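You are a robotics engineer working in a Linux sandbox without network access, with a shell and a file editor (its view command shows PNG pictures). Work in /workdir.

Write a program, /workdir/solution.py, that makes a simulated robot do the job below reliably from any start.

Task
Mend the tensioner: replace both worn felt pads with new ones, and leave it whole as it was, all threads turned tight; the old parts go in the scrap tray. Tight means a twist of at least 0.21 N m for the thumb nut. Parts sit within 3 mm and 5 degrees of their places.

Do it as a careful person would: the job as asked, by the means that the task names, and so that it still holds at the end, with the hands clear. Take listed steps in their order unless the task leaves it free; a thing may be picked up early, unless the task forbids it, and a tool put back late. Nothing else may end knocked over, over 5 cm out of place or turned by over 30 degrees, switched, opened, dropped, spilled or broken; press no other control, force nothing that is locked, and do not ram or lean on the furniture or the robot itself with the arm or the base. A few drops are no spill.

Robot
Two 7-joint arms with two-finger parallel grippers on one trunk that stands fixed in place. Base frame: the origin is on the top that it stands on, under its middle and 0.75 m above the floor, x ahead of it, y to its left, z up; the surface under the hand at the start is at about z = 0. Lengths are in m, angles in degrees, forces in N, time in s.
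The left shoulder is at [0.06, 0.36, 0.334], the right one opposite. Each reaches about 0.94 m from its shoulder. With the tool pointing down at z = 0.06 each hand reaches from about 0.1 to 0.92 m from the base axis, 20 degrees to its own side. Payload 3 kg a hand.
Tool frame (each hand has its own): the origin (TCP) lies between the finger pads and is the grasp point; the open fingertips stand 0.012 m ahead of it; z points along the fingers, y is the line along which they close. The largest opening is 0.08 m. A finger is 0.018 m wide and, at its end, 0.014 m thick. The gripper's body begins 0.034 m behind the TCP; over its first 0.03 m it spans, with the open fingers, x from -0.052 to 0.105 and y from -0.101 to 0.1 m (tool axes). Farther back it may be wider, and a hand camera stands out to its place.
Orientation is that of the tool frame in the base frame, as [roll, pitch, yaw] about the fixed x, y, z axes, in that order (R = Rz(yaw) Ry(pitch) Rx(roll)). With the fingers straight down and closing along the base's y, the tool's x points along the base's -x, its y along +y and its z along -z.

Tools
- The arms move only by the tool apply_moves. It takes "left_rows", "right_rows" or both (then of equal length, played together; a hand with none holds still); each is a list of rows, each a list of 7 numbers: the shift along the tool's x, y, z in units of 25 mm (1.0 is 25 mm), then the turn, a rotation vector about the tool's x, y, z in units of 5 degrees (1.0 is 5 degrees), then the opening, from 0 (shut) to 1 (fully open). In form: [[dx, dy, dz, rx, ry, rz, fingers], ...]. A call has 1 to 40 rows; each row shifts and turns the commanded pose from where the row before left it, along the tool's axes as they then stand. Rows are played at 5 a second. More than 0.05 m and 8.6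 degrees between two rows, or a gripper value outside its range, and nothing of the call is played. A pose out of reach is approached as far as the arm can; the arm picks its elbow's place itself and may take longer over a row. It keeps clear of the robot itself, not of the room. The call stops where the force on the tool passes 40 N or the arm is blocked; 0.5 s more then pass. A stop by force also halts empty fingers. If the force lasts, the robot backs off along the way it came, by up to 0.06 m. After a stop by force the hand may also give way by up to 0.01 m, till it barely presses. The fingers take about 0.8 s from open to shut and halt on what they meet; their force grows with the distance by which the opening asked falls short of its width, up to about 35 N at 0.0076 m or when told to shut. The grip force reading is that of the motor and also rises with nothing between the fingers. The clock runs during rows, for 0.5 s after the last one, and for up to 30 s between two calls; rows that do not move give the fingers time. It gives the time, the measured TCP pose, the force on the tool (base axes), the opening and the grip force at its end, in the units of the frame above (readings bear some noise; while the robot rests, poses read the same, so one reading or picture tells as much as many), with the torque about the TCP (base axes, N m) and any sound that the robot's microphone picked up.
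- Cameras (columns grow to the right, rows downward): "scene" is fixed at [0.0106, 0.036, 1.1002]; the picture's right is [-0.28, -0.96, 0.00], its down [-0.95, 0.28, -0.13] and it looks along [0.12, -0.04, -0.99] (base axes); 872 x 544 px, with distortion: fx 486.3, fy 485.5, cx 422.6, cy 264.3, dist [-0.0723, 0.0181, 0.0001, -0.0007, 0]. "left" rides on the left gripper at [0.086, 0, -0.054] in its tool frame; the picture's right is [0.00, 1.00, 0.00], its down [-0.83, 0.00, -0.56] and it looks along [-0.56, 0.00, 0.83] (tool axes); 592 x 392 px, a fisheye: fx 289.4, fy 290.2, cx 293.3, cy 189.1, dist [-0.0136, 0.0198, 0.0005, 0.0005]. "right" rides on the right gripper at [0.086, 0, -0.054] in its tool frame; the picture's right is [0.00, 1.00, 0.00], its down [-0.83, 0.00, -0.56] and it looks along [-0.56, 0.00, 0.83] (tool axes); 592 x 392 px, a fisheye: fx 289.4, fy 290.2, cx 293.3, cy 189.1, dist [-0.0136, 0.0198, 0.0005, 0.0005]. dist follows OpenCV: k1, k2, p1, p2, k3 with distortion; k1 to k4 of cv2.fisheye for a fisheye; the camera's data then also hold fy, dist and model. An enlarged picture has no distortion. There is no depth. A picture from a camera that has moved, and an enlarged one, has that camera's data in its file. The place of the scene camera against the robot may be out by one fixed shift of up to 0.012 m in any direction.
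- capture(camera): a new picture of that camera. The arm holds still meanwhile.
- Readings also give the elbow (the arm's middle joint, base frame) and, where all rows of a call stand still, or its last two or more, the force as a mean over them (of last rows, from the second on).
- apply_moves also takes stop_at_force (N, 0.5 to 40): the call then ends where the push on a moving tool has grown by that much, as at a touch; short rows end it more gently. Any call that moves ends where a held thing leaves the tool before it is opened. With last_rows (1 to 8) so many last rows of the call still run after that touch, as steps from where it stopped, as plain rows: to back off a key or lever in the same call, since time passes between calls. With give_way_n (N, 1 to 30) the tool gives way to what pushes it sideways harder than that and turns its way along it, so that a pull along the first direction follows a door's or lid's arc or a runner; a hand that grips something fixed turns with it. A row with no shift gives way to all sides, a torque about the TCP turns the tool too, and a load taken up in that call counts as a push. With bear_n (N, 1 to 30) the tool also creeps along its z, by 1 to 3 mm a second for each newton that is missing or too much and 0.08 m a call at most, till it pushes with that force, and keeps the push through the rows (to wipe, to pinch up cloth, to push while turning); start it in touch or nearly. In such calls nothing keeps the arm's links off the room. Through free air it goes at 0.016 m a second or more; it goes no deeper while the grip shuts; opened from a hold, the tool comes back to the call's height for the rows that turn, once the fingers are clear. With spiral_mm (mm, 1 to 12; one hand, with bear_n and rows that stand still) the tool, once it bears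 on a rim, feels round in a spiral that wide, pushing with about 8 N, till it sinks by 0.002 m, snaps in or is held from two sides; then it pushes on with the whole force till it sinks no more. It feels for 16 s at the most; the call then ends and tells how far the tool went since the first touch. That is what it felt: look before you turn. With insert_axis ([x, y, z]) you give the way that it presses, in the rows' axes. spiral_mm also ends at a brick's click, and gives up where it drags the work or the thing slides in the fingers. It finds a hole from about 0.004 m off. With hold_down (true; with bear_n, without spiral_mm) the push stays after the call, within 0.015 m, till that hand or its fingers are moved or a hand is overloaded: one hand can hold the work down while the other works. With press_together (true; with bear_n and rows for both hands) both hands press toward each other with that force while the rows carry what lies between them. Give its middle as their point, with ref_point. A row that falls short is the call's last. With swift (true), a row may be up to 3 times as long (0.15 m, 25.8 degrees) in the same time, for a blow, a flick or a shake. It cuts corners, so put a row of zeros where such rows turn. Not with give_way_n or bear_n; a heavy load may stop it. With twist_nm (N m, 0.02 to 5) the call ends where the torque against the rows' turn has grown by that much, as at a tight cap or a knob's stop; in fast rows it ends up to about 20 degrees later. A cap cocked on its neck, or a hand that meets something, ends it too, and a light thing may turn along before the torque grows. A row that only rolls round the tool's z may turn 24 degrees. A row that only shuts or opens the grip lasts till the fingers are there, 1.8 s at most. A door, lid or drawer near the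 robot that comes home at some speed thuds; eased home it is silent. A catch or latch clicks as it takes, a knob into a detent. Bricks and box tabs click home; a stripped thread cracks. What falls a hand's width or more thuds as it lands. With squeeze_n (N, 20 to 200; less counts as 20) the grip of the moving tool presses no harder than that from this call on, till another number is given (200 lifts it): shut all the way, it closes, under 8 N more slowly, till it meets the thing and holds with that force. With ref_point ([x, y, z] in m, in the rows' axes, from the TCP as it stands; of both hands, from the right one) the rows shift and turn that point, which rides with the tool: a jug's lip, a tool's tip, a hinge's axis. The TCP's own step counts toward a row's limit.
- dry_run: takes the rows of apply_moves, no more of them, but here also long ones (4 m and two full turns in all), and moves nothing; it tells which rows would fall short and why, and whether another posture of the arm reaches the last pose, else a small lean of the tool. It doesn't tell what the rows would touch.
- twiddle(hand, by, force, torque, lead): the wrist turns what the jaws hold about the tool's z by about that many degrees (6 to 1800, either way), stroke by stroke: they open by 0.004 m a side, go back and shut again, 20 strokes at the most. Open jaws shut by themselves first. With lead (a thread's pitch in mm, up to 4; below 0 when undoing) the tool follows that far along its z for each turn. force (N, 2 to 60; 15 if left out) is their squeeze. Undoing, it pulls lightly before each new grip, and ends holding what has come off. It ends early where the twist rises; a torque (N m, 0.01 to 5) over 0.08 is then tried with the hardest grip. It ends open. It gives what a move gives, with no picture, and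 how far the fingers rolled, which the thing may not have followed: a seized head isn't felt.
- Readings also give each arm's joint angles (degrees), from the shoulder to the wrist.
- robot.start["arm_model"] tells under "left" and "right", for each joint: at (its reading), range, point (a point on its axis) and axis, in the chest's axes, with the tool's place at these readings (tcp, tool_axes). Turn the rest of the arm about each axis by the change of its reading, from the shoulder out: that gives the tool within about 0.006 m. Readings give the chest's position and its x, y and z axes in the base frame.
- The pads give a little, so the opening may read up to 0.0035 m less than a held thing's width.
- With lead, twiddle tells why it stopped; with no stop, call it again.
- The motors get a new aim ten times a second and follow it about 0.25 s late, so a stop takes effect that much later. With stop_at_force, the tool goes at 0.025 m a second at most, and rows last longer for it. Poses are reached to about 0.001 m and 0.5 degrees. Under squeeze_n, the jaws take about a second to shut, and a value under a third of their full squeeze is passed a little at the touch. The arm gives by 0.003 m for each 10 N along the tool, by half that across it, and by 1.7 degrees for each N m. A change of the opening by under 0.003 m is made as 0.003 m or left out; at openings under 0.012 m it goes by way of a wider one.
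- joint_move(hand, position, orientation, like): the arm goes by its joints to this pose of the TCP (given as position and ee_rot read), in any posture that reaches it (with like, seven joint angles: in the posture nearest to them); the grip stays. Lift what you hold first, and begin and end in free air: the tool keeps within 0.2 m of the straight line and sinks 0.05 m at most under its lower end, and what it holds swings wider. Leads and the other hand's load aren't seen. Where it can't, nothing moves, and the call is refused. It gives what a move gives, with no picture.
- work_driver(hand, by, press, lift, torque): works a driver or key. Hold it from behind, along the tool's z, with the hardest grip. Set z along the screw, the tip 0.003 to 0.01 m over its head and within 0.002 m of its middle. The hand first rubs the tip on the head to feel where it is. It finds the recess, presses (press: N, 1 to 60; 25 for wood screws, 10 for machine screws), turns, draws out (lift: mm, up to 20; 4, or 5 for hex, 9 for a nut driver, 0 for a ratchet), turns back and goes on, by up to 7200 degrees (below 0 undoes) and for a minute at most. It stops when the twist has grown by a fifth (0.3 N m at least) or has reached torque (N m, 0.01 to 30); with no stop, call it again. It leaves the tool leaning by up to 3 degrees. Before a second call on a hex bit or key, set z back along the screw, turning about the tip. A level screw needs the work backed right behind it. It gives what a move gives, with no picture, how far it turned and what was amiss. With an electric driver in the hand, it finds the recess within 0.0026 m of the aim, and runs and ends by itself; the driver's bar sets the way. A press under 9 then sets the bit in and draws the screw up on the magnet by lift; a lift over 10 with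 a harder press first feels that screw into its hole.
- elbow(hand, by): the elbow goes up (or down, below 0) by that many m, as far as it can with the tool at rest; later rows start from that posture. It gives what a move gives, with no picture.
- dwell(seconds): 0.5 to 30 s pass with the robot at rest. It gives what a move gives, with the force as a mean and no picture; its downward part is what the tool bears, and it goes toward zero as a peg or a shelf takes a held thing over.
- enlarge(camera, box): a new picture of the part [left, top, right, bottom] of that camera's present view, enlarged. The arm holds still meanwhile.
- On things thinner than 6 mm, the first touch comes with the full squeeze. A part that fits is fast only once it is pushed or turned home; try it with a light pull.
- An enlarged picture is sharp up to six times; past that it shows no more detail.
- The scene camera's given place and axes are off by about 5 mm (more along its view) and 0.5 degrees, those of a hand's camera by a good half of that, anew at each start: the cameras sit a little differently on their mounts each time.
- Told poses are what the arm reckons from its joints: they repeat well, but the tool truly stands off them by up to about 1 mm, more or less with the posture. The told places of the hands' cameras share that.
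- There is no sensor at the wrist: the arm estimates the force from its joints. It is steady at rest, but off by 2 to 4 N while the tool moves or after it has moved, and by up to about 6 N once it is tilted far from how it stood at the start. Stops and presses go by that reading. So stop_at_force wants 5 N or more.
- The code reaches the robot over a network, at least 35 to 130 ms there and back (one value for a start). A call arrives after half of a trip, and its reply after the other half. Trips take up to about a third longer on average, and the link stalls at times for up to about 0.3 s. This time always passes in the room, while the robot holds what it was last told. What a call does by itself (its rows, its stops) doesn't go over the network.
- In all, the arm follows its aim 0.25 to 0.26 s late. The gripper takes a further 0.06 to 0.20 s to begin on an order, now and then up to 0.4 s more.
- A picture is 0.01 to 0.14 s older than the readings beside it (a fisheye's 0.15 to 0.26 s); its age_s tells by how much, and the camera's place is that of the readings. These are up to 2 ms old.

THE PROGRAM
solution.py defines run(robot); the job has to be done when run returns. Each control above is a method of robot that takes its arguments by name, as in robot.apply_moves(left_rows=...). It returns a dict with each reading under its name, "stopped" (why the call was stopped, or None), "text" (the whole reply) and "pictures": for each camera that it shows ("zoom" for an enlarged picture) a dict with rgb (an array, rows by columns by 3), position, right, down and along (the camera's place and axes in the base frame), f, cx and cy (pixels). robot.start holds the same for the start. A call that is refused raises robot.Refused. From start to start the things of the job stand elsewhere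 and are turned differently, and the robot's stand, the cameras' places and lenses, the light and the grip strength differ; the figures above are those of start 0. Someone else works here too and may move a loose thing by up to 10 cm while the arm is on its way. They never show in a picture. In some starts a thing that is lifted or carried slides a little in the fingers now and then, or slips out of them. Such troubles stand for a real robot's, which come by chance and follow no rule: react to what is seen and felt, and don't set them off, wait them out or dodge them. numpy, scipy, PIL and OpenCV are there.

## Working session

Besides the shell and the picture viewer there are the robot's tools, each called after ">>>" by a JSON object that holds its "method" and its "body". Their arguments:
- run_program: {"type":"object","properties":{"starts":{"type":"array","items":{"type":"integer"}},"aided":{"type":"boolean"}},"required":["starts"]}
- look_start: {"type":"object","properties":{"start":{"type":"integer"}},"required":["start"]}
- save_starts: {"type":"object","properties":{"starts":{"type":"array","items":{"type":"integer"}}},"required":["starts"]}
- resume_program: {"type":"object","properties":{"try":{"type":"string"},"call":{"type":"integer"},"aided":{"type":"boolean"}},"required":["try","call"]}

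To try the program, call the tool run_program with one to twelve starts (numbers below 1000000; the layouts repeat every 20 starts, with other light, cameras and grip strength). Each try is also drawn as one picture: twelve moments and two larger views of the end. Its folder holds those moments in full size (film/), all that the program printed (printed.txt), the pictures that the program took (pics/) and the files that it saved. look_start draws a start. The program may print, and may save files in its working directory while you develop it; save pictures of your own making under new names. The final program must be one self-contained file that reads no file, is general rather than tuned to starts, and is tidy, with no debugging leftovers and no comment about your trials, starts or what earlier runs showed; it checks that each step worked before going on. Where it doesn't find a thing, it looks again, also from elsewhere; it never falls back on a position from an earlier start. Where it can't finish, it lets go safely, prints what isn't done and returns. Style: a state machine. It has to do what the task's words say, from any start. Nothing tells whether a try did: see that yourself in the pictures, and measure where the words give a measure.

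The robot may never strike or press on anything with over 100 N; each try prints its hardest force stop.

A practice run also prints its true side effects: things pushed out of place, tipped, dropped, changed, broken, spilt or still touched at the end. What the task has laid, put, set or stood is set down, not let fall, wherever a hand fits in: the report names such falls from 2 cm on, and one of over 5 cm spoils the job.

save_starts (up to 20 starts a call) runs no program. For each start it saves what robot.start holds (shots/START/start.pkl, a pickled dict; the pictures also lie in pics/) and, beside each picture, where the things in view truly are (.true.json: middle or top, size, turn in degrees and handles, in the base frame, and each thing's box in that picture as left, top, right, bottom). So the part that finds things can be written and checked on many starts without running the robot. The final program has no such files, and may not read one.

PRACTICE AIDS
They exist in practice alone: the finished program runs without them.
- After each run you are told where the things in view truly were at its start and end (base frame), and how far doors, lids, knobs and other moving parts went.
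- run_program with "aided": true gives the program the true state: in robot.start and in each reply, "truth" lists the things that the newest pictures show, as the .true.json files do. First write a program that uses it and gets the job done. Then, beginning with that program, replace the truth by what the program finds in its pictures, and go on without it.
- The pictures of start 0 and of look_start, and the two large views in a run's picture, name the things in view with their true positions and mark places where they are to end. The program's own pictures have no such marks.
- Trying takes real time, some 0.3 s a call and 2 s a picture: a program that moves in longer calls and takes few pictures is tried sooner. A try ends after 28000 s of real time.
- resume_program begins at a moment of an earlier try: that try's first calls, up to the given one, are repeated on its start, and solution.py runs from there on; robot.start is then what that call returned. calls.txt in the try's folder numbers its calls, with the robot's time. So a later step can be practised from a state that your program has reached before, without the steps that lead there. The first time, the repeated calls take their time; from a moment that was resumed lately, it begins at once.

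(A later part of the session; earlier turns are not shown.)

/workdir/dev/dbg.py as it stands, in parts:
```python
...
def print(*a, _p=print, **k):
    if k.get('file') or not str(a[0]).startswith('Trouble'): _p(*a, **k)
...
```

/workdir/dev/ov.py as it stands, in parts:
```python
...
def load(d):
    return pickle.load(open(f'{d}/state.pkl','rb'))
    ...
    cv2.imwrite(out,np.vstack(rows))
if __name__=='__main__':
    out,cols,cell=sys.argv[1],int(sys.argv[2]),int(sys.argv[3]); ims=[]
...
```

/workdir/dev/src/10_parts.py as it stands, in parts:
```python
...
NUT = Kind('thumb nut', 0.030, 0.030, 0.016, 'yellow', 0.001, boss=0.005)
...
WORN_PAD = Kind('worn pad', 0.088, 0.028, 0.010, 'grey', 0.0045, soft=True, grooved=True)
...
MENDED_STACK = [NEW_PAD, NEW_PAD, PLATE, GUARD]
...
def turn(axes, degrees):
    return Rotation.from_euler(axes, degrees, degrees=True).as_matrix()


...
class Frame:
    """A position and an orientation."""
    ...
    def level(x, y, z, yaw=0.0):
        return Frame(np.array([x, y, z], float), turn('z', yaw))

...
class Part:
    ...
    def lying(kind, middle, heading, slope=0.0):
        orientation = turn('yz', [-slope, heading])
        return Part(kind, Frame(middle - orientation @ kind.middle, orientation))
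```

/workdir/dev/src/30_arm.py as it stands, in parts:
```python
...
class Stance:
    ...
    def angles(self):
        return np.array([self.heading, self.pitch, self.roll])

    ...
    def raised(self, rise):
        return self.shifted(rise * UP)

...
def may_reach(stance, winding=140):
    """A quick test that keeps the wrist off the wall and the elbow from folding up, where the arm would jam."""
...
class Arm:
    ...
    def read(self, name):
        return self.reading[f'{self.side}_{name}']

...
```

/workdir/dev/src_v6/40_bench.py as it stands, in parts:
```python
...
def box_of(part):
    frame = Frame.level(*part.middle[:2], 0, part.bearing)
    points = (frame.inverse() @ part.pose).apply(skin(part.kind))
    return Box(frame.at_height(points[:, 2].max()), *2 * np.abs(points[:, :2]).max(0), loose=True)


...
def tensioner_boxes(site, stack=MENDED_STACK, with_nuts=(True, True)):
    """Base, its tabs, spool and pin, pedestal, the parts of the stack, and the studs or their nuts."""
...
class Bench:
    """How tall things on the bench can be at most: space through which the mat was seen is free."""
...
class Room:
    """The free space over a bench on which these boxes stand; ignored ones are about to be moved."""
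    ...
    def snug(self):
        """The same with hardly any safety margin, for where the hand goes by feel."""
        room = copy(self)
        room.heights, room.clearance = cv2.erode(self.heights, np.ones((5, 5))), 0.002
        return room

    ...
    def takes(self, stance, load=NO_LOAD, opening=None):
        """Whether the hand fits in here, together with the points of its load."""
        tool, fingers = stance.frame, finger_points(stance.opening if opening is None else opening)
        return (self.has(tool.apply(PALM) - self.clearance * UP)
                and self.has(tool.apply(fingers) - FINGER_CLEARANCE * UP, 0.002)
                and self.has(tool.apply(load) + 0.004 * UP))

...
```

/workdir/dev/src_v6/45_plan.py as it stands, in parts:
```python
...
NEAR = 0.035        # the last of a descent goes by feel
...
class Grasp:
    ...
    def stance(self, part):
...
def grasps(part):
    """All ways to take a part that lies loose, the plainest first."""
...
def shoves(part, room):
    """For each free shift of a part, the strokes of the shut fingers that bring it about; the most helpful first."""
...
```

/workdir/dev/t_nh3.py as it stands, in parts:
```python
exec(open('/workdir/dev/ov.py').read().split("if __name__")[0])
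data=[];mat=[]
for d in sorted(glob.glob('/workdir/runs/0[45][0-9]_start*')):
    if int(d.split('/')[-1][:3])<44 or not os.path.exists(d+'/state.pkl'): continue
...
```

```bash
cd /workdir/dev; sed -n 88,186p src/40_bench.py; cat > t_sh2.py <<'E'
import time
exec(open('/workdir/dev/ov.py').read().split("if __name__")[0])
def case(run,site,stack,nuts,part,others=()):
    S=load('/workdir/runs/'+run); b=Bench(); b.heights=S['heights']
    site=Frame.level(*site,.064,-90)
    room=Room(b,tensioner_boxes(site,stack,nuts)+[box_of(o) for o in others],[box_of(part)]); tight=room.snug()
    ok=lambda s: may_reach(s) and tight.takes(s)
    t=time.time(); shape=part.edgewise if part.is_on_edge else part
    g=sum(1 for x in grasps(shape) if (s:=x.stance(shape)).opening<=.08 and ok(s) and tight.takes(s,opening=shape.kind.width))
    out=[]
    for options in shoves(part,tight):
        L=list(islice((st for st in options if all(ok(e) for e in st) and ok(st[0].raised(NEAR))),40))
        if L: out.append((len(L),((L[0][1].p-L[0][0].p)[:2]*1000).round().tolist(),round(L[0][0].p[2]*1000),L[0][0].angles.round().tolist()[:2],L[0][0].opening))
    print(run,'grasps',g,'shoves',len(out),out[:4],'%.0fs'%(time.time()-t))
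def edge(kind,mid,b): 
    R=turn('xz',[90,b]); return Part(kind,Frame(np.array(mid)-R@kind.middle,R))
if __name__=='__main__':
    case('063_start743',(.287,-.02),[WORN_PAD],(0,0),edge(WORN_PAD,[.266,-.038,.026],-92))
    case('063_start750',(.287,-.02),MENDED_STACK,(1,0),Part.lying(NUT,np.array([.386,-.061,.0225]),-90))
    case('063_start758',(.287,.03),MENDED_STACK,(1,0),Part.lying(NUT,np.array([.318,-.010,.027]),105,-90))
E
python t_sh2.py
```

```text
class Bench:
    """How tall things on the bench can be at most: space through which the mat was seen is free."""
    CELL = 0.005

    def __init__(self):
        self.grid = ground_grid(0.0, self.CELL)
        self.heights = np.full(self.grid.shape[:2], TALL, np.float32)

    def add(self, view):
        bare = bare_mat(view)
        for z in (0.0, 0.02, 0.04, 0.055, 0.07, 0.09, 0.11, 0.14, 0.18, 0.23):
            pixels, told = plan_pixels(view, self.grid + z * UP)
            free = cv2.erode(told * cv2.remap(bare, np.float32(pixels), None, cv2.INTER_NEAREST), np.ones((3, 3)))
            self.heights[(free > 0) & (self.heights > z)] = z

    def clear(self, box):
        """Forget a low thing that has been taken away."""
        self.heights[box.covers(self.grid, 0.02) & (self.heights < 0.06)] = 0

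    def lies_open(self, kind, pose):
        """Whether there is room round a part, as there is not round a picture of one."""
        rim = footprint(kind, 0.018)
        rim = rim[~Box(Frame.level(0, 0, 0), kind.length, kind.width).covers(rim, 0.012)]
        return np.mean(self.heights[self.cells(pose.apply(rim))] < 0.06) > 0.5

    def cells(self, points):
        index = np.rint((points[..., :2] - self.grid[0, 0, :2]) / self.CELL).astype(int)
        return tuple(np.moveaxis(np.clip(index, 0, np.array(self.heights.shape) - 1), -1, 0))


class Room:
    """The free space over a bench on which these boxes stand; ignored ones are about to be moved."""

    def __init__(self, bench, boxes, ignored=()):
        self.bench, self.boxes, self.clearance = bench, boxes, PALM_CLEARANCE
        heights = bench.heights.copy()
        for box in [*boxes, *ignored]:
            heights[box.covers(bench.grid, 0.018)] = 0
        by_robot = LEFT_COLUMN.covers(bench.grid, 0.07) | CAMERA_POST.covers(bench.grid, 0.05)
        heights[by_robot | (bench.grid[..., 0] < -0.02)] = 0    # the arm keeps clear of the robot by itself
        for box in (*LEFT_FOOT, LEFT_COLUMN, CAMERA_POST):
            heights[box.covers(bench.grid)] = box.pose.p[2]
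        heights = cv2.morphologyEx(heights, cv2.MORPH_OPEN, np.ones((3, 3)))
        self.heights = cv2.dilate(heights, np.ones((3, 3)))

    def without_loose(self):
        room = copy(self)
        room.boxes = [box for box in self.boxes if not box.loose]
        return room

    def snug(self):
        """The same with hardly any safety margin, for where the hand goes by feel."""
        room = copy(self)
        room.heights, room.clearance = cv2.erode(self.heights, np.ones((5, 5))), 0.002
        return room

    def has(self, points, margin=0.004):
        if (points[:, 2] < self.heights[self.bench.cells(points)]).any():
            return False
        for box in self.boxes:
            low = points[points[:, 2] < box.pose.p[2]]
            if len(low) and box.covers(low, margin).any():
                return False
        return True

    def takes(self, stance, load=NO_LOAD, opening=None):
        """Whether the hand fits in here, together with the points of its load."""
        tool, fingers = stance.frame, finger_points(stance.opening if opening is None else opening)
        return (self.has(tool.apply(PALM) - self.clearance * UP)
                and self.has(tool.apply(fingers) - FINGER_CLEARANCE * UP, 0.002)
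                and self.has(tool.apply(load) + 0.004 * UP))

    def is_solid(self, points):
        """Which points lie within a box or something tall."""
        solid = self.heights[self.bench.cells(points)] > 0.1
        for box in self.boxes:
            solid |= box.covers(points) & (points[..., 2] < box.pose.p[2] - 0.001)
        return solid

    def gaps_under(self, points):
        """How far points lie over the mat or the top of a box; below 0 if they are a little sunk into it."""
        gaps = points[..., 2]
        for box in self.boxes:
            over, margin = points[..., 2] - box.pose.p[2], -0.004
            if box.loose:       # it may have been knocked aside
                over = np.abs(over)
            elif box.length < 0.012:    # a part may hang on a stud at any height
                over, margin = np.maximum(0, over), 0.003
            gaps = np.where(box.covers(points, margin) & (over > -0.01), np.minimum(gaps, over), gaps)
        return gaps

    def openness(self, height):
        """For each cell, the distance to the nearest thing that is taller than this."""
        free = self.heights < height
        for box in self.boxes:
            free &= ~box.covers(self.bench.grid) | (box.pose.p[2] < height)
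        return cv2.distanceTransform(np.uint8(free), cv2.DIST_L2, 5) * self.bench.CELL


063_start743 grasps 2 shoves 0 [] 2s
063_start750 grasps 0 shoves 0 [] 3s
063_start758 grasps 0 shoves 0 [] 2s
```

```bash
cd /workdir; ls dev dev/src; wc -l dev/src/*.py; cat dev/build.sh; cat dev/t_sh2.py
```

```text
dev:
base.py
build.sh
cal014.pkl
dbg.py
dq.sh
dr.sh
e1.py
e10.py
e2.py
e3.py
e4.py
e5.py
e6.py
e7.py
e8.py
e9.py
final_v1.py
fk.py
jg.sh
juggle.py
log.sh
mont.py
ov.py
pads.py
scan0.py
sj.sh
sm.sh
src
src_v1
src_v2
src_v3
src_v4
src_v5
src_v6
st.sh
stats.py
sub.py
sv.py
t1.py
t_cal.py
t_carve.py
t_dead.py
t_find.py
t_fk.py
t_g.py
t_g2.py
t_hand.py
t_id.py
t_ik.py
t_l0.py
t_mask.py
t_nh.py
t_nh2.py
t_nh3.py
t_plan.py
t_s1.py
t_search.py
t_sh.py
t_sh2.py
t_spool.py
t_steep.py
t_tp.py
t_tray.py
t_true.py
t_well.py

dev/src:
00_head.py
10_parts.py
20_vision.py
25_find.py
27_locate.py
30_arm.py
40_bench.py
45_plan.py
50_job.py
    14 dev/src/00_head.py
   175 dev/src/10_parts.py
   223 dev/src/20_vision.py
   144 dev/src/25_find.py
   164 dev/src/27_locate.py
   228 dev/src/30_arm.py
   186 dev/src/40_bench.py
   212 dev/src/45_plan.py
   753 dev/src/50_job.py
  2099 total
#!/bin/bash
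# build.sh [final]
cd /workdir/dev
cat src/*.py > /workdir/solution.py
if [ "$1" != final ]; then
  S=$(python - <<'P'
import re
s=open('/workdir/solution.py').read()
s=s[s.index('# ----- states'):s.index('# ----- what is known')]
print(re.findall(r'def (\w+)\(self\)',s))
P
)
  echo "STATES = $S" >> /workdir/solution.py; cat dbg.py >> /workdir/solution.py
fi
python -m py_compile /workdir/solution.py && python -m pyflakes /workdir/solution.py 2>/dev/null; wc -l /workdir/solution.py
import time
exec(open('/workdir/dev/ov.py').read().split("if __name__")[0])
def case(run,site,stack,nuts,part,others=()):
    S=load('/workdir/runs/'+run); b=Bench(); b.heights=S['heights']
    site=Frame.level(*site,.064,-90)
    room=Room(b,tensioner_boxes(site,stack,nuts)+[box_of(o) for o in others],[box_of(part)]); tight=room.snug()
    ok=lambda s: may_reach(s) and tight.takes(s)
    t=time.time(); shape=part.edgewise if part.is_on_edge else part
    g=sum(1 for x in grasps(shape) if (s:=x.stance(shape)).opening<=.08 and ok(s) and tight.takes(s,opening=shape.kind.width))
    out=[]
    for options in shoves(part,tight):
        L=list(islice((st for st in options if all(ok(e) for e in st) and ok(st[0].raised(NEAR))),40))
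        if L: out.append((len(L),((L[0][1].p-L[0][0].p)[:2]*1000).round().tolist(),round(L[0][0].p[2]*1000),L[0][0].angles.round().tolist()[:2],L[0][0].opening))
    print(run,'grasps',g,'shoves',len(out),out[:4],'%.0fs'%(time.time()-t))
def edge(kind,mid,b): 
    R=turn('xz',[90,b]); return Part(kind,Frame(np.array(mid)-R@kind.middle,R))
if __name__=='__main__':
    case('063_start743',(.287,-.02),[WORN_PAD],(0,0),edge(WORN_PAD,[.266,-.038,.026],-92))
    case('063_start750',(.287,-.02),MENDED_STACK,(1,0),Part.lying(NUT,np.array([.386,-.061,.0225]),-90))
    case('063_start758',(.287,.03),MENDED_STACK,(1,0),Part.lying(NUT,np.array([.318,-.010,.027]),105,-90))
```

```bash
cd /workdir; cat dev/src/45_plan.py
```

```text
# ---------------------------------------------------------------------------------------------
# Choosing grasps, places and ways
# ---------------------------------------------------------------------------------------------

TRAVEL = 0.12       # TCP height for carrying parts about
HIGH = 0.31         # TCP height from which the hand clears all on the bench
NEAR = 0.035        # the last of a descent goes by feel
LEAST_PITCH = -25


def plain_hold(kind):
    """The frame of a part in the tool frame when it is held squarely by its middle."""
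    return Frame(kind.grip_height * UP, turn('x', 180))


def pinch(kind):
    """Felt is only pinched, since it binds on the studs when squeezed hard."""
    return kind.width - 0.0018


@dataclass(frozen=True)
class Grasp:
    """A way to take hold of a part: off its middle, askew to it, with the hand leant."""
    along: float = 0.0
    skew: float = 0.0
    pitch: float = 0.0
    flip: float = 0.0
    depth: float = 0.0      # lower than on a part that lies flat
    play: float = 0.016     # between the open fingers and the part

    def offset(self, part, heading):
        """From the part's middle to the point between the fingers."""
        slope = np.radians(part.slope(part.bearing + self.flip))
        return self.along * (np.cos(slope) * direction(heading) + np.sin(slope) * UP)

    def stance(self, part):
        kind, bearing = part.kind, part.bearing + self.flip
        skew, pitch = np.radians([abs(self.skew), abs(self.pitch)])
        dip = FINGERTIP * (np.cos(pitch) - 1) + 0.009 * np.sin(pitch)
        rise = kind.grip_height - kind.middle[2] + dip - self.depth
        point = part.middle + self.offset(part, bearing) + rise * UP
        opening = kind.width / np.cos(skew) + 0.018 * np.tan(skew) + self.play
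        return Stance(point, wrap(bearing + self.skew, natural_heading(point)), self.pitch, 0.0, opening)

    def hold(self, part):
        """The part's frame in the tool frame once the fingers have shut and squared it."""
        stance, bearing = self.stance(part), part.bearing + self.flip
        shift = self.offset(part, bearing) - self.offset(part, stance.heading) * np.cos(np.radians(self.skew / 1.5))
        return stance.frame.inverse() @ Part.lying(part.kind, part.middle + shift, stance.heading,
                                                   part.slope(bearing)).pose

    def bites(self, kind):
        """Whether the fingers can close on both long sides of a part."""
        skew = np.radians(abs(self.skew))
        spread = (kind.width / 2 + 0.009 * np.sin(skew)) * np.tan(skew) + 0.009 * np.cos(skew)
        return kind is NUT or abs(self.along) + spread < kind.length / 2 + 0.001

    def awkwardness(self, part):
        set_down, at_last = righted(part.kind, part.slope(part.bearing + self.flip) - self.pitch)
        depth = abs(self.depth - (0 if part.is_level else 0.005))
        cocked = abs(np.sin(np.radians(self.flip)) * wrap(part.tilt, 0, 180))
        off_middle = 8 * abs(self.along) / part.kind.length
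        return (off_middle + abs(self.skew) / 12 + abs(self.pitch) / 8 + self.flip / 400 + cocked / 4
                + depth / 0.002 + (0.016 - self.play) / 0.004 + abs(at_last) / 2 + abs(wrap(set_down - at_last)) / 7)


def righted(kind, lean):
    """The slope at which to set down a part that slopes by lean in an upright hand, and that at which it will rest.

    The hand cannot lean far enough to right a nut that is upside down, but it can stand it on its rim.
    """
    aims = ((0, 62, 30), (90, 16, 50), (-90, 16, 50), (180, 25, 30)) if kind is NUT else ((0, 90, 30),)
    for aim, slack, most_pitch in aims:
        slope = wrap(lean + np.clip(wrap(aim - lean), LEAST_PITCH, most_pitch))
        if abs(wrap(slope - aim)) <= slack:
            return slope, aim
    return lean, 180


def grasps(part):
    """All ways to take a part that lies loose, the plainest first."""
    if part.kind is NUT:
        alongs, skews, flips = (0, 0.005, -0.005), [0], range(0, 360, 15)
        if 25 < part.tilt < 155:
            skews, flips = (0, 12, -12), (0, 180)
    else:
        alongs, skews = (0, 0.012, -0.012, 0.024, -0.024, 0.035, -0.035), (0, 15, -15, 30, -30, 45, -45)
        flips = (0, 180)
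    depths, plays = ([0], [0.016]) if part.lies_on_mat else ((0.005, 0.002, 0, -0.002, -0.004), (0.016, 0.008))
    options = product(alongs, skews, (0, 10, -10, 19, -19, LEAST_PITCH, 30, 40), flips, depths, plays)
    biting = [grasp for grasp in starmap(Grasp, options) if grasp.bites(part.kind)]
    return sorted(biting, key=lambda grasp: grasp.awkwardness(part))


def shoves(part, room):
    """For each free shift of a part, the strokes of the shut fingers that bring it about; the most helpful first."""
    body = part.pose.apply(skin(part.kind)) + 0.003 * UP
    openness = np.minimum(0.04, room.openness(0.005)) + np.minimum(0.15, room.openness(0.1))
    fixed, options, top = room.without_loose(), [], box_of(part).pose.p[2]
    margin = -0.003 if fixed.has(body, -0.003) else -0.01       # it may reach under the spool's flange
    for far, face, slant in product((0.07, 0.035), (0, 90, 180, 270), (0, 25, -25)):
        way = direction(part.bearing + face + slant)
        if all(fixed.has(body + near * way, margin) for near in np.arange(far, 0.015, -0.015)):
            gain = (openness[room.bench.cells(body + far * way)] - openness[room.bench.cells(body)]).mean()
            if part.kind is NUT or face % 180 or not slant:     # a bar that is pushed by its end runs straight
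                options.append((gain, pushes(part, far * way, face, (0.016, min(0.028, top + 0.008)))))
            if part.kind.soft and part.is_level and far > 0.05:
                options.append((gain / 10, drags(part, far * way)))     # the fingers mostly slide over it
    return [strokes for _, strokes in sorted(options, key=lambda option: -option[0])]


def pushes(part, shift, face, heights):
    """Strokes, as (start, end), that push a part from behind, along its bearing turned by face.

    It is pushed with the fingers shut, or else with one of the open fingers.
    """
    box, ahead = box_of(part), direction(part.bearing + face)
    behind = part.middle - ahead * ((box.width if face % 180 else box.length) / 2 + 0.02)
    asides = (0, 0.008, -0.008) if part.kind is NUT else (0, 0.03, -0.03) if face % 180 else (0,)
    swings = (0, 90, 180, 270, 45, 135, 225, 315)
    for finger, pitch, z, aside, swing in product((0, 1, -1), (0, -20, 20, -10), heights, asides, swings):
        heading = wrap(part.bearing + face + swing, natural_heading(behind))
        point = behind + aside * np.cross(UP, ahead) + finger * 0.047 * direction(heading + 90)
        start = Stance(point, heading, pitch, 0.0, abs(finger) * WIDE_OPEN).at_height(z)
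        tips = start.frame.apply(finger_points(start.opening))
        if not box.covers(tips[tips[:, 2] < box.pose.p[2]]).any():
            yield start, start.shifted(shift + 0.008 * ahead)


def drags(part, shift):
    """Strokes that slide felt by its top."""
    for pitch, along, swing in product((0, -20, 20), (0, 0.025, -0.025), range(-135, 136, 15)):
        point = part.pose.apply([along, 0, FINGERTIP + 0.002])
        start = Stance(point, natural_heading(point) + swing, pitch, 0.0, 0.0)
        yield start, start.shifted(shift)


def parking_places(kind, yaws, grasp, site, room, others):
    """Poses on the bare mat from which a part is easily taken again with a grasp.

    The best lie near the tensioner, but in the open and away from the other loose parts.
    """
    spots = lattice(np.arange(0.12, 0.6, 0.015), np.arange(-0.45, 0.4, 0.015), [kind.height])
    spots = spots[[0.34 < apart(spot, SHOULDER) < 0.68 for spot in spots]]
    cost = np.linalg.norm(spots - site.p, axis=1)
    for height, wish, weight in ((0.1, 0.17, 2.5), (0.005, 0.08, 1.5)):
        cost -= weight * np.minimum(wish, room.openness(height)[room.bench.cells(spots)])
    for part in others:
        wish = 0.16 if part.kind is NEW_PAD else 0.08
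        cost += 2 * np.maximum(0, wish - np.linalg.norm(spots - part.pose.p, axis=1))
    for elbow_room, spot, yaw in product((0.03, 0.01), spots[np.argsort(cost)], yaws):
        pose = Frame.level(*spot, yaw)
        again = grasp.stance(Part(kind, pose))
        nearby = (again.shifted(0.4 * elbow_room * direction(way)) for way in (0, 90, 180, 270))
        if (may_reach(again) and may_reach(hover_over(again))
                and room.has(pose.apply(footprint(kind, elbow_room)) + 0.001 * UP) and all(map(room.takes, nearby))):
            yield pose


def tray_places(tray, floors):
    """Poses in the tray for a pad, each with the height of what it will rest on; the plainest first.

    The tray may stand too near the shoulder for an upright hand, so the pad may also be tipped.
    """
    def awkwardness(option):
        floor, _, across, along, roll, pitch, _ = option
        return floor, abs(roll) + 1.6 * abs(pitch) - 400 * abs(across) + 200 * abs(along)

    options = product(floors, (0, 90), (0.023, -0.023, 0.012, -0.012, 0), (0, 0.012, -0.012),
                      (0, 8, -8, 14, -14, 20, -20), (0, 10, -10, 20, -20, 30), (0, 180))
    for floor, yaw, across, along, roll, pitch, flip in sorted(options, key=awkwardness):
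        pose = tray.facing(-90) @ Frame.level(0, 0, 0, yaw) @ Frame.level(along, across, 0, flip)
        yield pose @ Frame(np.zeros(3), turn('xy', [roll, -pitch])), floor


def low_ways(here, goal, hub):
    """Ways to a stance: straight, round a corner, or by way of the tensioner, which is the hub.

    The hand rather does not turn over the tensioner, where whatever slips out would hit an edge.
    """
    inner, outer = sorted((here.p, goal.p), key=lambda point: apart(point, hub))
    corners = [np.array([a[0], b[1], max(TRAVEL, min(a[2], b[2]))]) for a, b in ((inner, outer), (outer, inner))]
    if apart(inner, hub) < 0.06 < apart(outer, hub):
        yield [replace(here, p=outer), replace(goal, p=outer), goal]
    yield [goal]
    for via in (*corners, hub):
        yield [replace(here, p=via), replace(goal, p=via), goal]
        yield [Stance(via, goal.heading, opening=goal.opening), goal]
        yield [Stance(via, here.heading, opening=goal.opening), goal]


def high_ways(here, goal, hub):
    """Ways up and over everything on the bench."""
    up, over = here.at_height(max(HIGH, here.p[2])), goal.at_height(max(HIGH, goal.p[2]))
    yield [up, over, goal]
    yield [up, Stance(hub, -90, opening=goal.opening).at_height(HIGH), over, goal]


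def lookouts(spot, heading):
    """Stances with a heading from which the hand's camera sees a spot, the best first."""
    for aside, z in ((0, 0.15), (0, 0.22), (0.06, 0.15), (0.06, 0.22), (0.11, 0.22), (0.11, HIGH)):
        for way in range(0, 360, 60 if aside else 360):
            shift = (0.03 + 0.3 * aside) * direction(heading) + aside * direction(way)
            yield Stance(np.array([*spot[:2], z]) + shift, heading)


def hover_over(goal):
    """Where the hand waits above a stance: straight up at first, then back along its lean."""
    near, axis = goal.raised(NEAR), goal.frame.R[:, 2]
    return near.shifted(axis * max(0.0, TRAVEL - near.p[2]) / axis[2])
```

```bash
cd /workdir; dev/build.sh final; sed -n 1,400p dev/src/50_job.py
```

```text
2099 /workdir/solution.py
# ---------------------------------------------------------------------------------------------
# The job
# ---------------------------------------------------------------------------------------------

LOOKOUTS = [Stance(np.array(point), heading, pitch) for point, heading, pitch in (
    ([0.36, -0.20, 0.36], -90, 12), ([0.27, 0.10, 0.31], -90, 12), ([0.24, 0.24, 0.31], -90, 20),
    ([0.22, 0.12, 0.31], 0, 12), ([0.24, 0.10, 0.31], -200, 20), ([0.40, -0.25, 0.31], -200, 12),
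    ([0.36, -0.15, 0.31], -20, 12))]
OFF_THE_WALL = np.array([-0.04, 0.0, 0.035])
LEFT_ARM_AWAY = dict(position=[0.367, 0.419, 0.832], orientation=[-173.0, 8.9, -179.1],
                     like=[60, -8, -60, 35, 0, 140, 0])

TO_UNDO, OFF, TO_TIGHTEN, TIGHT = 'to undo', 'off', 'to tighten', 'tight'
HALF_TURNS = 13                 # from where a nut's thread takes until it is home
LEAD = 0.000625                 # of half a turn
UNDO_FROM, TIGHTEN_FROM = -160, 20
LEAST_TWIST, AMPLE_TWIST = 0.27, 0.45
PATIENCE, MOST_STEPS = 20, 200


class Job:
    """The state machine. Each state is a method that returns the next state."""

    def __init__(self, robot):
        self.robot, self.arm, self.left_arm = robot, Arm(robot, 'right'), Arm(robot, 'left')
        self.bench, self.mount, self.mat = Bench(), np.zeros(6), None
        self.site = self.tray = None        # the frames of the guard in its place, and of the tray
        self.stack = list(WORN_STACK)
        self.nuts, self.half_turns = [TO_UNDO, TO_UNDO], [HALF_TURNS, HALF_TURNS]
        self.idle_twist = []
        self.loose, self.scrap = [], []     # parts on the bench; poses of pads in the tray's frame
        self.refuted, self.taken = [], []   # parts that were not there; places found occupied
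        self.tried = []                     # grasps and shoves that have not got the part that is sought
        self.held = self.hold = None        # the kind in the hand, and its frame in the tool's
        self.doubts = 0                     # how many holds in a row were not seen to be square
        self.astray = None                  # the part to be searched for if the step fails
        self.fell = False                   # whether that part was not set down but slipped out
        self.views, self.tour = [], iter(LOOKOUTS)
        self.resume = self.make_room

    def run(self):
        state, troubles = self.make_room, 0
        for _ in range(MOST_STEPS):
            try:
                state = state()
            except (Trouble, self.robot.Refused) as trouble:
                print(f'Trouble in {state.__name__}: {trouble}')
                state, troubles = self.recover, troubles + 1
            if state is None:
                return
            if troubles > PATIENCE:
                break
        self.give_up()

    # ----- states: getting ready

    def make_room(self):
        left, right = (arm.stance.shifted(OFF_THE_WALL) for arm in (self.left_arm, self.arm))
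        self.left_arm.move(left, left.at_height(0.45), replace(left, p=np.array([0.46, 0.40, 0.68])))
        self.resume = self.survey
        self.robot.joint_move(hand='left', **LEFT_ARM_AWAY)
        self.arm.move(right, right.at_height(0.42), replace(LOOKOUTS[0].at_height(0.42), heading=-135))
        return self.survey

    def survey(self):
        """Find the tensioner by its guard, seen alike from two places."""
        views = []
        for lookout in LOOKOUTS:
            self.arm.move(lookout)
            views.append(self.look())
            guard = find_guard(views[-1])
            if guard and may_reach(over := Stance(guard.at_height(HIGH).p + [-0.02, 0.03, 0], -90, 12)):
                self.arm.move(over)
                views.append(self.look())
                if (again := find_guard(views[-1])) and apart(guard.p, again.p) < 0.025:
                    self.site, self.views = again.facing(-90), views
                    return self.measure
        raise Trouble('the tensioner is not in sight')

    def measure(self):
        """Look at the guard from all round, for its exact place and the camera's."""
        views = []
        for swing, z in ((0, 0.22), (-80, 0.13), (0, 0.12), (80, 0.13)):
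            self.arm.move(Stance(self.site.at_height(z).p, self.site.yaw + swing))
            views.append(self.look())
        mount, site = calibrate(views, self.site, studs_with_nuts)
        if min(support(view, GUARD, site, studs_with_nuts(site)) for view in views) < 0.75:
            raise Trouble('the guard could not be measured')
        self.mount, self.site = mount, site
        for view in [*self.views, views[0]][::-1]:
            view.camera = view.told.nudged(mount)
            self.note_tray(view)
            self.note(view, NEW_PAD)
        self.resume = self.decide
        return self.decide

    def decide(self):
        is_tidy = all(part.lies_on_mat for part in self.loose)
        if self.held is WORN_PAD and self.holds_level():
            return self.discard
        if self.held is not None:
            if not (is_tidy and self.held is self.wanted and self.holds_squarely()):
                return self.set_aside
            return self.start_nut if self.held is NUT else self.fit_part
        if self.astray is not None:
            return self.search
        if not is_tidy:
            return self.fetch
        if TO_UNDO in self.nuts:
            return self.undo_nut
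        if TO_TIGHTEN in self.nuts:
            return self.tighten_nut
        if self.wanted is not None:
            return self.fetch
        return self.lift_off if self.stack != MENDED_STACK[:len(self.stack)] else self.inspect

    # ----- states: taking apart

    def undo_nut(self):
        stud = self.nuts.index(TO_UNDO)
        self.reach_nut(stud, UNDO_FROM)
        for _ in range(HALF_TURNS + 8):
            self.grip_nut(stud, UNDO_FROM)
            self.arm.move(replace(self.arm.stance, heading=UNDO_FROM + 180), swing=22.5)
            self.half_turns[stud] = max(-1, self.half_turns[stud] - 1)
            if self.half_turns[stud] < 0 and self.arm.feel(self.arm.height + 0.008, 8, 0.002, slack=0.01):
                self.nuts[stud], self.held, self.hold = OFF, NUT, plain_hold(NUT)
                self.rise()
                return self.set_aside
        raise Trouble('a thumb nut does not come off')

    def lift_off(self):
        part = Part(self.stack[-1], self.seat(self.stack))
        self.go(Grasp().stance(part).at_height(TRAVEL))
        self.stack.pop()
        self.astray = part
        if not self.sits(self.look(), part, bare_studs(self.site)):
            raise Trouble(f'the {part.kind.name} is not seen on the stack')
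        self.take(part, Grasp())
        return self.decide

    def set_aside(self):
        """Put the held part down on the mat, as nearly flat and upright as the hand can."""
        kind, room, here = self.held, self.room(whole=True), self.arm.stance
        leeway = 0.006 if self.measure_hold() else None
        slope, at_last = righted(kind, Part(kind, here.frame @ self.hold).slope(here.heading) - here.pitch)
        yaws = [here.heading, *range(-270, 90, 45 if self.holds_level() else 15)] if kind is NUT else (-90, -180, 0)
        next_grasp = Grasp(pitch=LEAST_PITCH if at_last == 180 else 0)
        toppling = Frame(np.zeros(3), turn('x', 30 if kind.flat else 0))
        places = (Part.lying(kind, pose.p, pose.yaw, slope).pose @ toppling
                  for pose in parking_places(kind.flat or kind, yaws, next_grasp, self.site, room, self.loose))
        goal = self.go_over(room, (self.stance_on(pose, 0.0) for pose in places))
        self.put_down(goal, leeway)
        if abs(slope) < 3 and not kind.flat:
            self.astray = Part(kind, Frame.level(*self.astray.pose.p[:2], kind.height, self.astray.pose.yaw))
            if self.sight(self.astray):
                self.loose.insert(0, self.astray)
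                self.astray = None
        return self.decide

    def discard(self):
        if self.tray is None and not self.look_about(self.note_tray):
            raise Trouble('the scrap tray is nowhere in sight')
        tray = self.tray
        floors = [TRAY_FLOOR + level * WORN_PAD.height for level in range(len(self.scrap) + 1)]
        goal = self.go_over(self.room(), starmap(self.stance_on, tray_places(tray, floors)))
        if not self.note_tray(self.look()):
            if not self.look_about(self.note_tray):
                raise Trouble('the scrap tray is nowhere in sight')
            return self.discard
        if apart(self.tray.p, tray.p) > 0.004 or abs(wrap(self.tray.yaw - tray.yaw)) > 3:
            return self.discard
        self.put_down(goal, 0.012)
        view, pad = self.look(), self.astray.pose
        self.note_tray(view)
        for seen in patches(view, WORN_PAD, pad.p[2]):
            if self.astray and apart(seen.p, pad.p) < 0.015 and self.in_tray(seen):
                self.scrap.append(self.tray.inverse() @ seen)
                self.astray = None
        return self.decide

    # ----- states: putting together

    def fetch(self):
        """Pick up a part that has fallen awkwardly, or else the one that is wanted next."""
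        part = self.sought
        if part is None:
            return self.comb
        askew = abs(wrap(part.bearing - self.site.yaw, 0, 180))
        if part.kind is not NUT and part.tilt < 20 and askew < 8 and apart(part.middle, self.site.p) < 0.005:
            return self.press_home
        room, shape = self.room(but=part), part.edgewise if part.is_on_edge else part
        options = ((grasp, grasp.stance(shape)) for grasp in grasps(shape))
        options = {stance: grasp for grasp, stance in options if stance.opening <= WIDE_OPEN}
        for tight in (room, room.snug()):
            goals = (goal for goal in options if tight.takes(goal, opening=shape.kind.width))
            way, goal = self.plan(room, tight, goals)
            if way:
                break
        else:
            return self.shove
        self.arm.move(*way)
        grasp, planned = options[goal], part.pose
        for reach in (0.012, 0.016) if part.lies_on_mat else ():
            seen = self.sight(part) or part.sureness > 0
            if not seen or apart(part.pose.p, planned.p) > reach or abs(wrap(part.pose.yaw - planned.yaw)) > 8:
                self.arm.move(way[-1])
                if not seen:
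                    self.loose.remove(part)
                    self.astray = part
                return self.decide
            self.arm.move(grasp.stance(part).raised(NEAR))
        self.loose.remove(part)
        self.take(shape, grasp)
        may_be_upside_down = part.kind is NUT and not part.lies_on_mat
        return self.set_aside if may_be_upside_down else self.decide

    def fit_part(self):
        """Lower the held part over the studs."""
        kind = self.held
        seat = self.seat([*self.stack, kind])
        above = seat.at_height(STUD_TOP + kind.height + 0.012)
        self.go(self.stance_for(seat).at_height(TRAVEL))
        self.arm.move(self.stance_for(above))
        if not self.is_held_well():
            self.rise()
            return self.set_aside
        self.arm.settle(self.stance_for(above))
        home = self.stance_for(seat).p[2]
        for force in (6, 8, 10, 12):
            arrived = self.arm.feel(home - (0.0005 if kind.soft else 0.004), force, 0.002)
            if arrived or self.arm.height < home + 0.002 or not self.grips(kind):
                break
            if (self.arm.frame @ self.hold).p[2] - kind.height > STUD_TOP - 0.008:     # the holes miss the studs
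                self.arm.feel_round(8, 3)
        if self.arm.height > home + 0.003:
            raise Trouble(f'the {kind.name} does not go down on the studs')
        self.let_go()
        self.arm.feel(STUD_TOP + 0.014, 10, 0.005)
        self.arm.move(Grasp().stance(Part(kind, seat)).at_height(TRAVEL))
        if not self.sits(self.look(), Part(kind, seat), bare_studs(self.site)):
            raise Trouble(f'the {kind.name} does not sit in its place')
        self.stack.append(kind)
        self.astray = None
        return self.decide

    def start_nut(self):
        stud = self.nuts.index(OFF)
        seat = Frame.level(*studs(self.site)[stud][:2], NUT_TOP + HALF_TURNS * LEAD, TIGHTEN_FROM)
        self.go(self.stance_for(seat).at_height(TRAVEL))
        if not self.is_held_well():
            return self.set_aside
        goal = self.stance_for(seat)
        self.arm.settle(goal.raised(0.015))
        if self.arm.feel(goal.p[2] - 0.006, shift=0.002):
            raise Trouble('the thumb nut met no stud')
        if self.arm.height > goal.p[2] + 0.004:
            self.arm.feel_round(6, 3)
        if self.arm.height > goal.p[2] + 0.004:
            raise Trouble('the thumb nut does not go onto its stud')
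        self.let_go()
        self.nuts[stud], self.half_turns[stud], self.astray = TO_TIGHTEN, 0, None
        return self.tighten_nut

    def tighten_nut(self):
        stud = self.nuts.index(TO_TIGHTEN)
        self.reach_nut(stud, TIGHTEN_FROM)
        twist = 0.0
        for _ in range(HALF_TURNS + 10):
            self.grip_nut(stud, TIGHTEN_FROM)
            end = replace(self.arm.stance, heading=TIGHTEN_FROM - 180)
            if self.half_turns[stud] < HALF_TURNS - 2 and not self.arm.play([end], swing=22.5, twist_nm=0.3):
                self.idle_twist.append(self.arm.read('moment')[2])
            else:
                twist = self.turn_by_feel(end)
            if twist >= LEAST_TWIST:
                break
            self.half_turns[stud] += self.arm.stance.heading < end.heading + 90
        if twist < LEAST_TWIST or self.half_turns[stud] < HALF_TURNS - 4:
            self.nuts[stud], self.half_turns[stud] = TO_UNDO, min(self.half_turns[stud], HALF_TURNS)
            raise Trouble('a thumb nut does not come home tight on its thread')
        print(f'A thumb nut is tight, at {twist:.2f} N m.')
        self.nuts[stud] = TIGHT
        self.rise()
        return self.decide

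    def inspect(self):
        self.go(Stance(self.site.at_height(TRAVEL).p, self.site.yaw))
        if not self.sits(self.look(), Part(GUARD, self.site), studs_with_nuts(self.site)):
            raise Trouble('the guard is not seen in its place')
        self.go(LOOKOUTS[0])
        print('The tensioner is mended.')

    # ----- states: when something has gone wrong

    def recover(self):
        if self.resume != self.decide:
            self.arm.move(self.arm.stance.at_height(max(HIGH, self.arm.stance.p[2])))
            return self.resume
        self.arm.rest()
        if not self.grips(self.held):
            self.fell |= self.held is not None
            self.let_go()
        self.arm.ease()
        self.rise()
        return self.decide if self.held is None else self.set_aside

    def search(self):
        """Find out where a part has got to."""
        lost, self.astray = self.astray, None
        part = self.locate(lost)
        if part is None and lost.kind is not NUT and apart(lost.middle, self.site.p) < 0.015:
            self.loose.insert(0, Part(lost.kind, self.seat([*self.stack, lost.kind])))      # to be felt for
        elif part is None:
            self.refuted.append(lost)
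            raise Trouble(f'the {lost.kind.name} is not near where it was')
        else:
            self.enter(part)
        return self.decide

    def comb(self):
        """Look all over the bench for the part that is wanted: from afar, and then spot by spot."""
        kind = self.wanted
        if self.look_about(lambda view: self.note(view, kind, 0.25)):
            self.astray = self.loose.pop() if kind is NUT else None     # which may lie upside down
            return self.decide
        spots, found = lattice((0.08, 0.26, 0.44), np.arange(-0.54, 0.55, 0.18), [kind.height]), []
        for spot in sorted(spots, key=lambda spot: apart(spot, self.site.p)):
            if part := self.locate(Part(kind, Frame.level(*spot))):
                found.append(part)
                if part.sureness > Search.CERTAIN:
                    break
        if not found:
            print(f'The {kind.name} is nowhere on the bench.')
            return self.give_up
        self.enter(max(found, key=lambda part: part.sureness))
        return self.decide

    def press_home(self):
        """Feel for a part that has slipped onto the studs and may hang askew there, press it down and take it anew."""
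        part = self.sought
        seat = self.seat([*self.stack, part.kind])
        self.go(Stance(seat.at_height(TRAVEL).p, seat.yaw, opening=0.0))
        self.loose.remove(part)
        if self.arm.feel(seat.p[2] + FINGERTIP - 0.005, 8, 0.002):
            raise Trouble(f'the {part.kind.name} is not on the studs')
        felt = seat.at_height(max(seat.p[2], self.arm.height - FINGERTIP))
        self.rise()
        self.take(Part(part.kind, felt), Grasp())
        return self.decide

    def shove(self):
        """Bring a part that the fingers cannot get round into the open."""
        noted = self.sought
        self.loose.remove(noted)
        part = noted if noted.sureness else self.locate(noted)
        if part is None:
            self.refuted.append(noted)
            return self.decide
        if apart(part.middle, noted.middle) > 0.01 or part.kind is WORN_PAD and self.in_tray(part.pose):
            self.enter(part)
            return self.decide
        room = self.room(but=part)
        tight, strokes = room.snug(), {}
        for options in shoves(part, tight):
            strokes.update(islice((stroke for stroke in options if all(self.fits(tight, end) for end in stroke)), 40))
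        way, start = self.plan(room, tight, strokes)
        if not way:
            self.loose.insert(0, part)
            return self.clear_the_way
        self.astray = part
        self.tried.append(start)
        self.arm.move(*way, start.raised(NEAR))
        on_top = box_of(part).covers(start.p) and not start.opening
        if self.arm.feel(start.p[2] - 0.008 * on_top) != on_top:
            self.arm.play([strokes[start].at_height(self.arm.stance.p[2] - 0.002 * on_top)], 0.004, stop_at_force=20)
            self.bench.clear(box_of(part))
        self.rise()
        return self.search

    def clear_the_way(self):
        """Remove what keeps the hand from a part: its loose neighbours, or else the top of the tensioner."""
        part, self.tried = self.sought, []
        neighbours = [other for other in self.loose if other is not part and apart(other.middle, part.middle) < 0.1]
        if neighbours and not part.hinders:
            neighbours[0].hinders = True
            return self.fetch
        if self.stack and apart(part.middle, self.site.p) < 0.08:
            self.nuts = [OFF if nut == OFF else TO_UNDO for nut in self.nuts]
            return self.undo_nut if TO_UNDO in self.nuts else self.lift_off
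        self.loose.remove(part)
        self.refuted.append(part)
        raise Trouble(f'the hand cannot get at the {part.kind.name}')

    def give_up(self):
        try:
            if self.held is not None:
                self.rise()
                self.set_aside()
        except (Trouble, self.robot.Refused):
```

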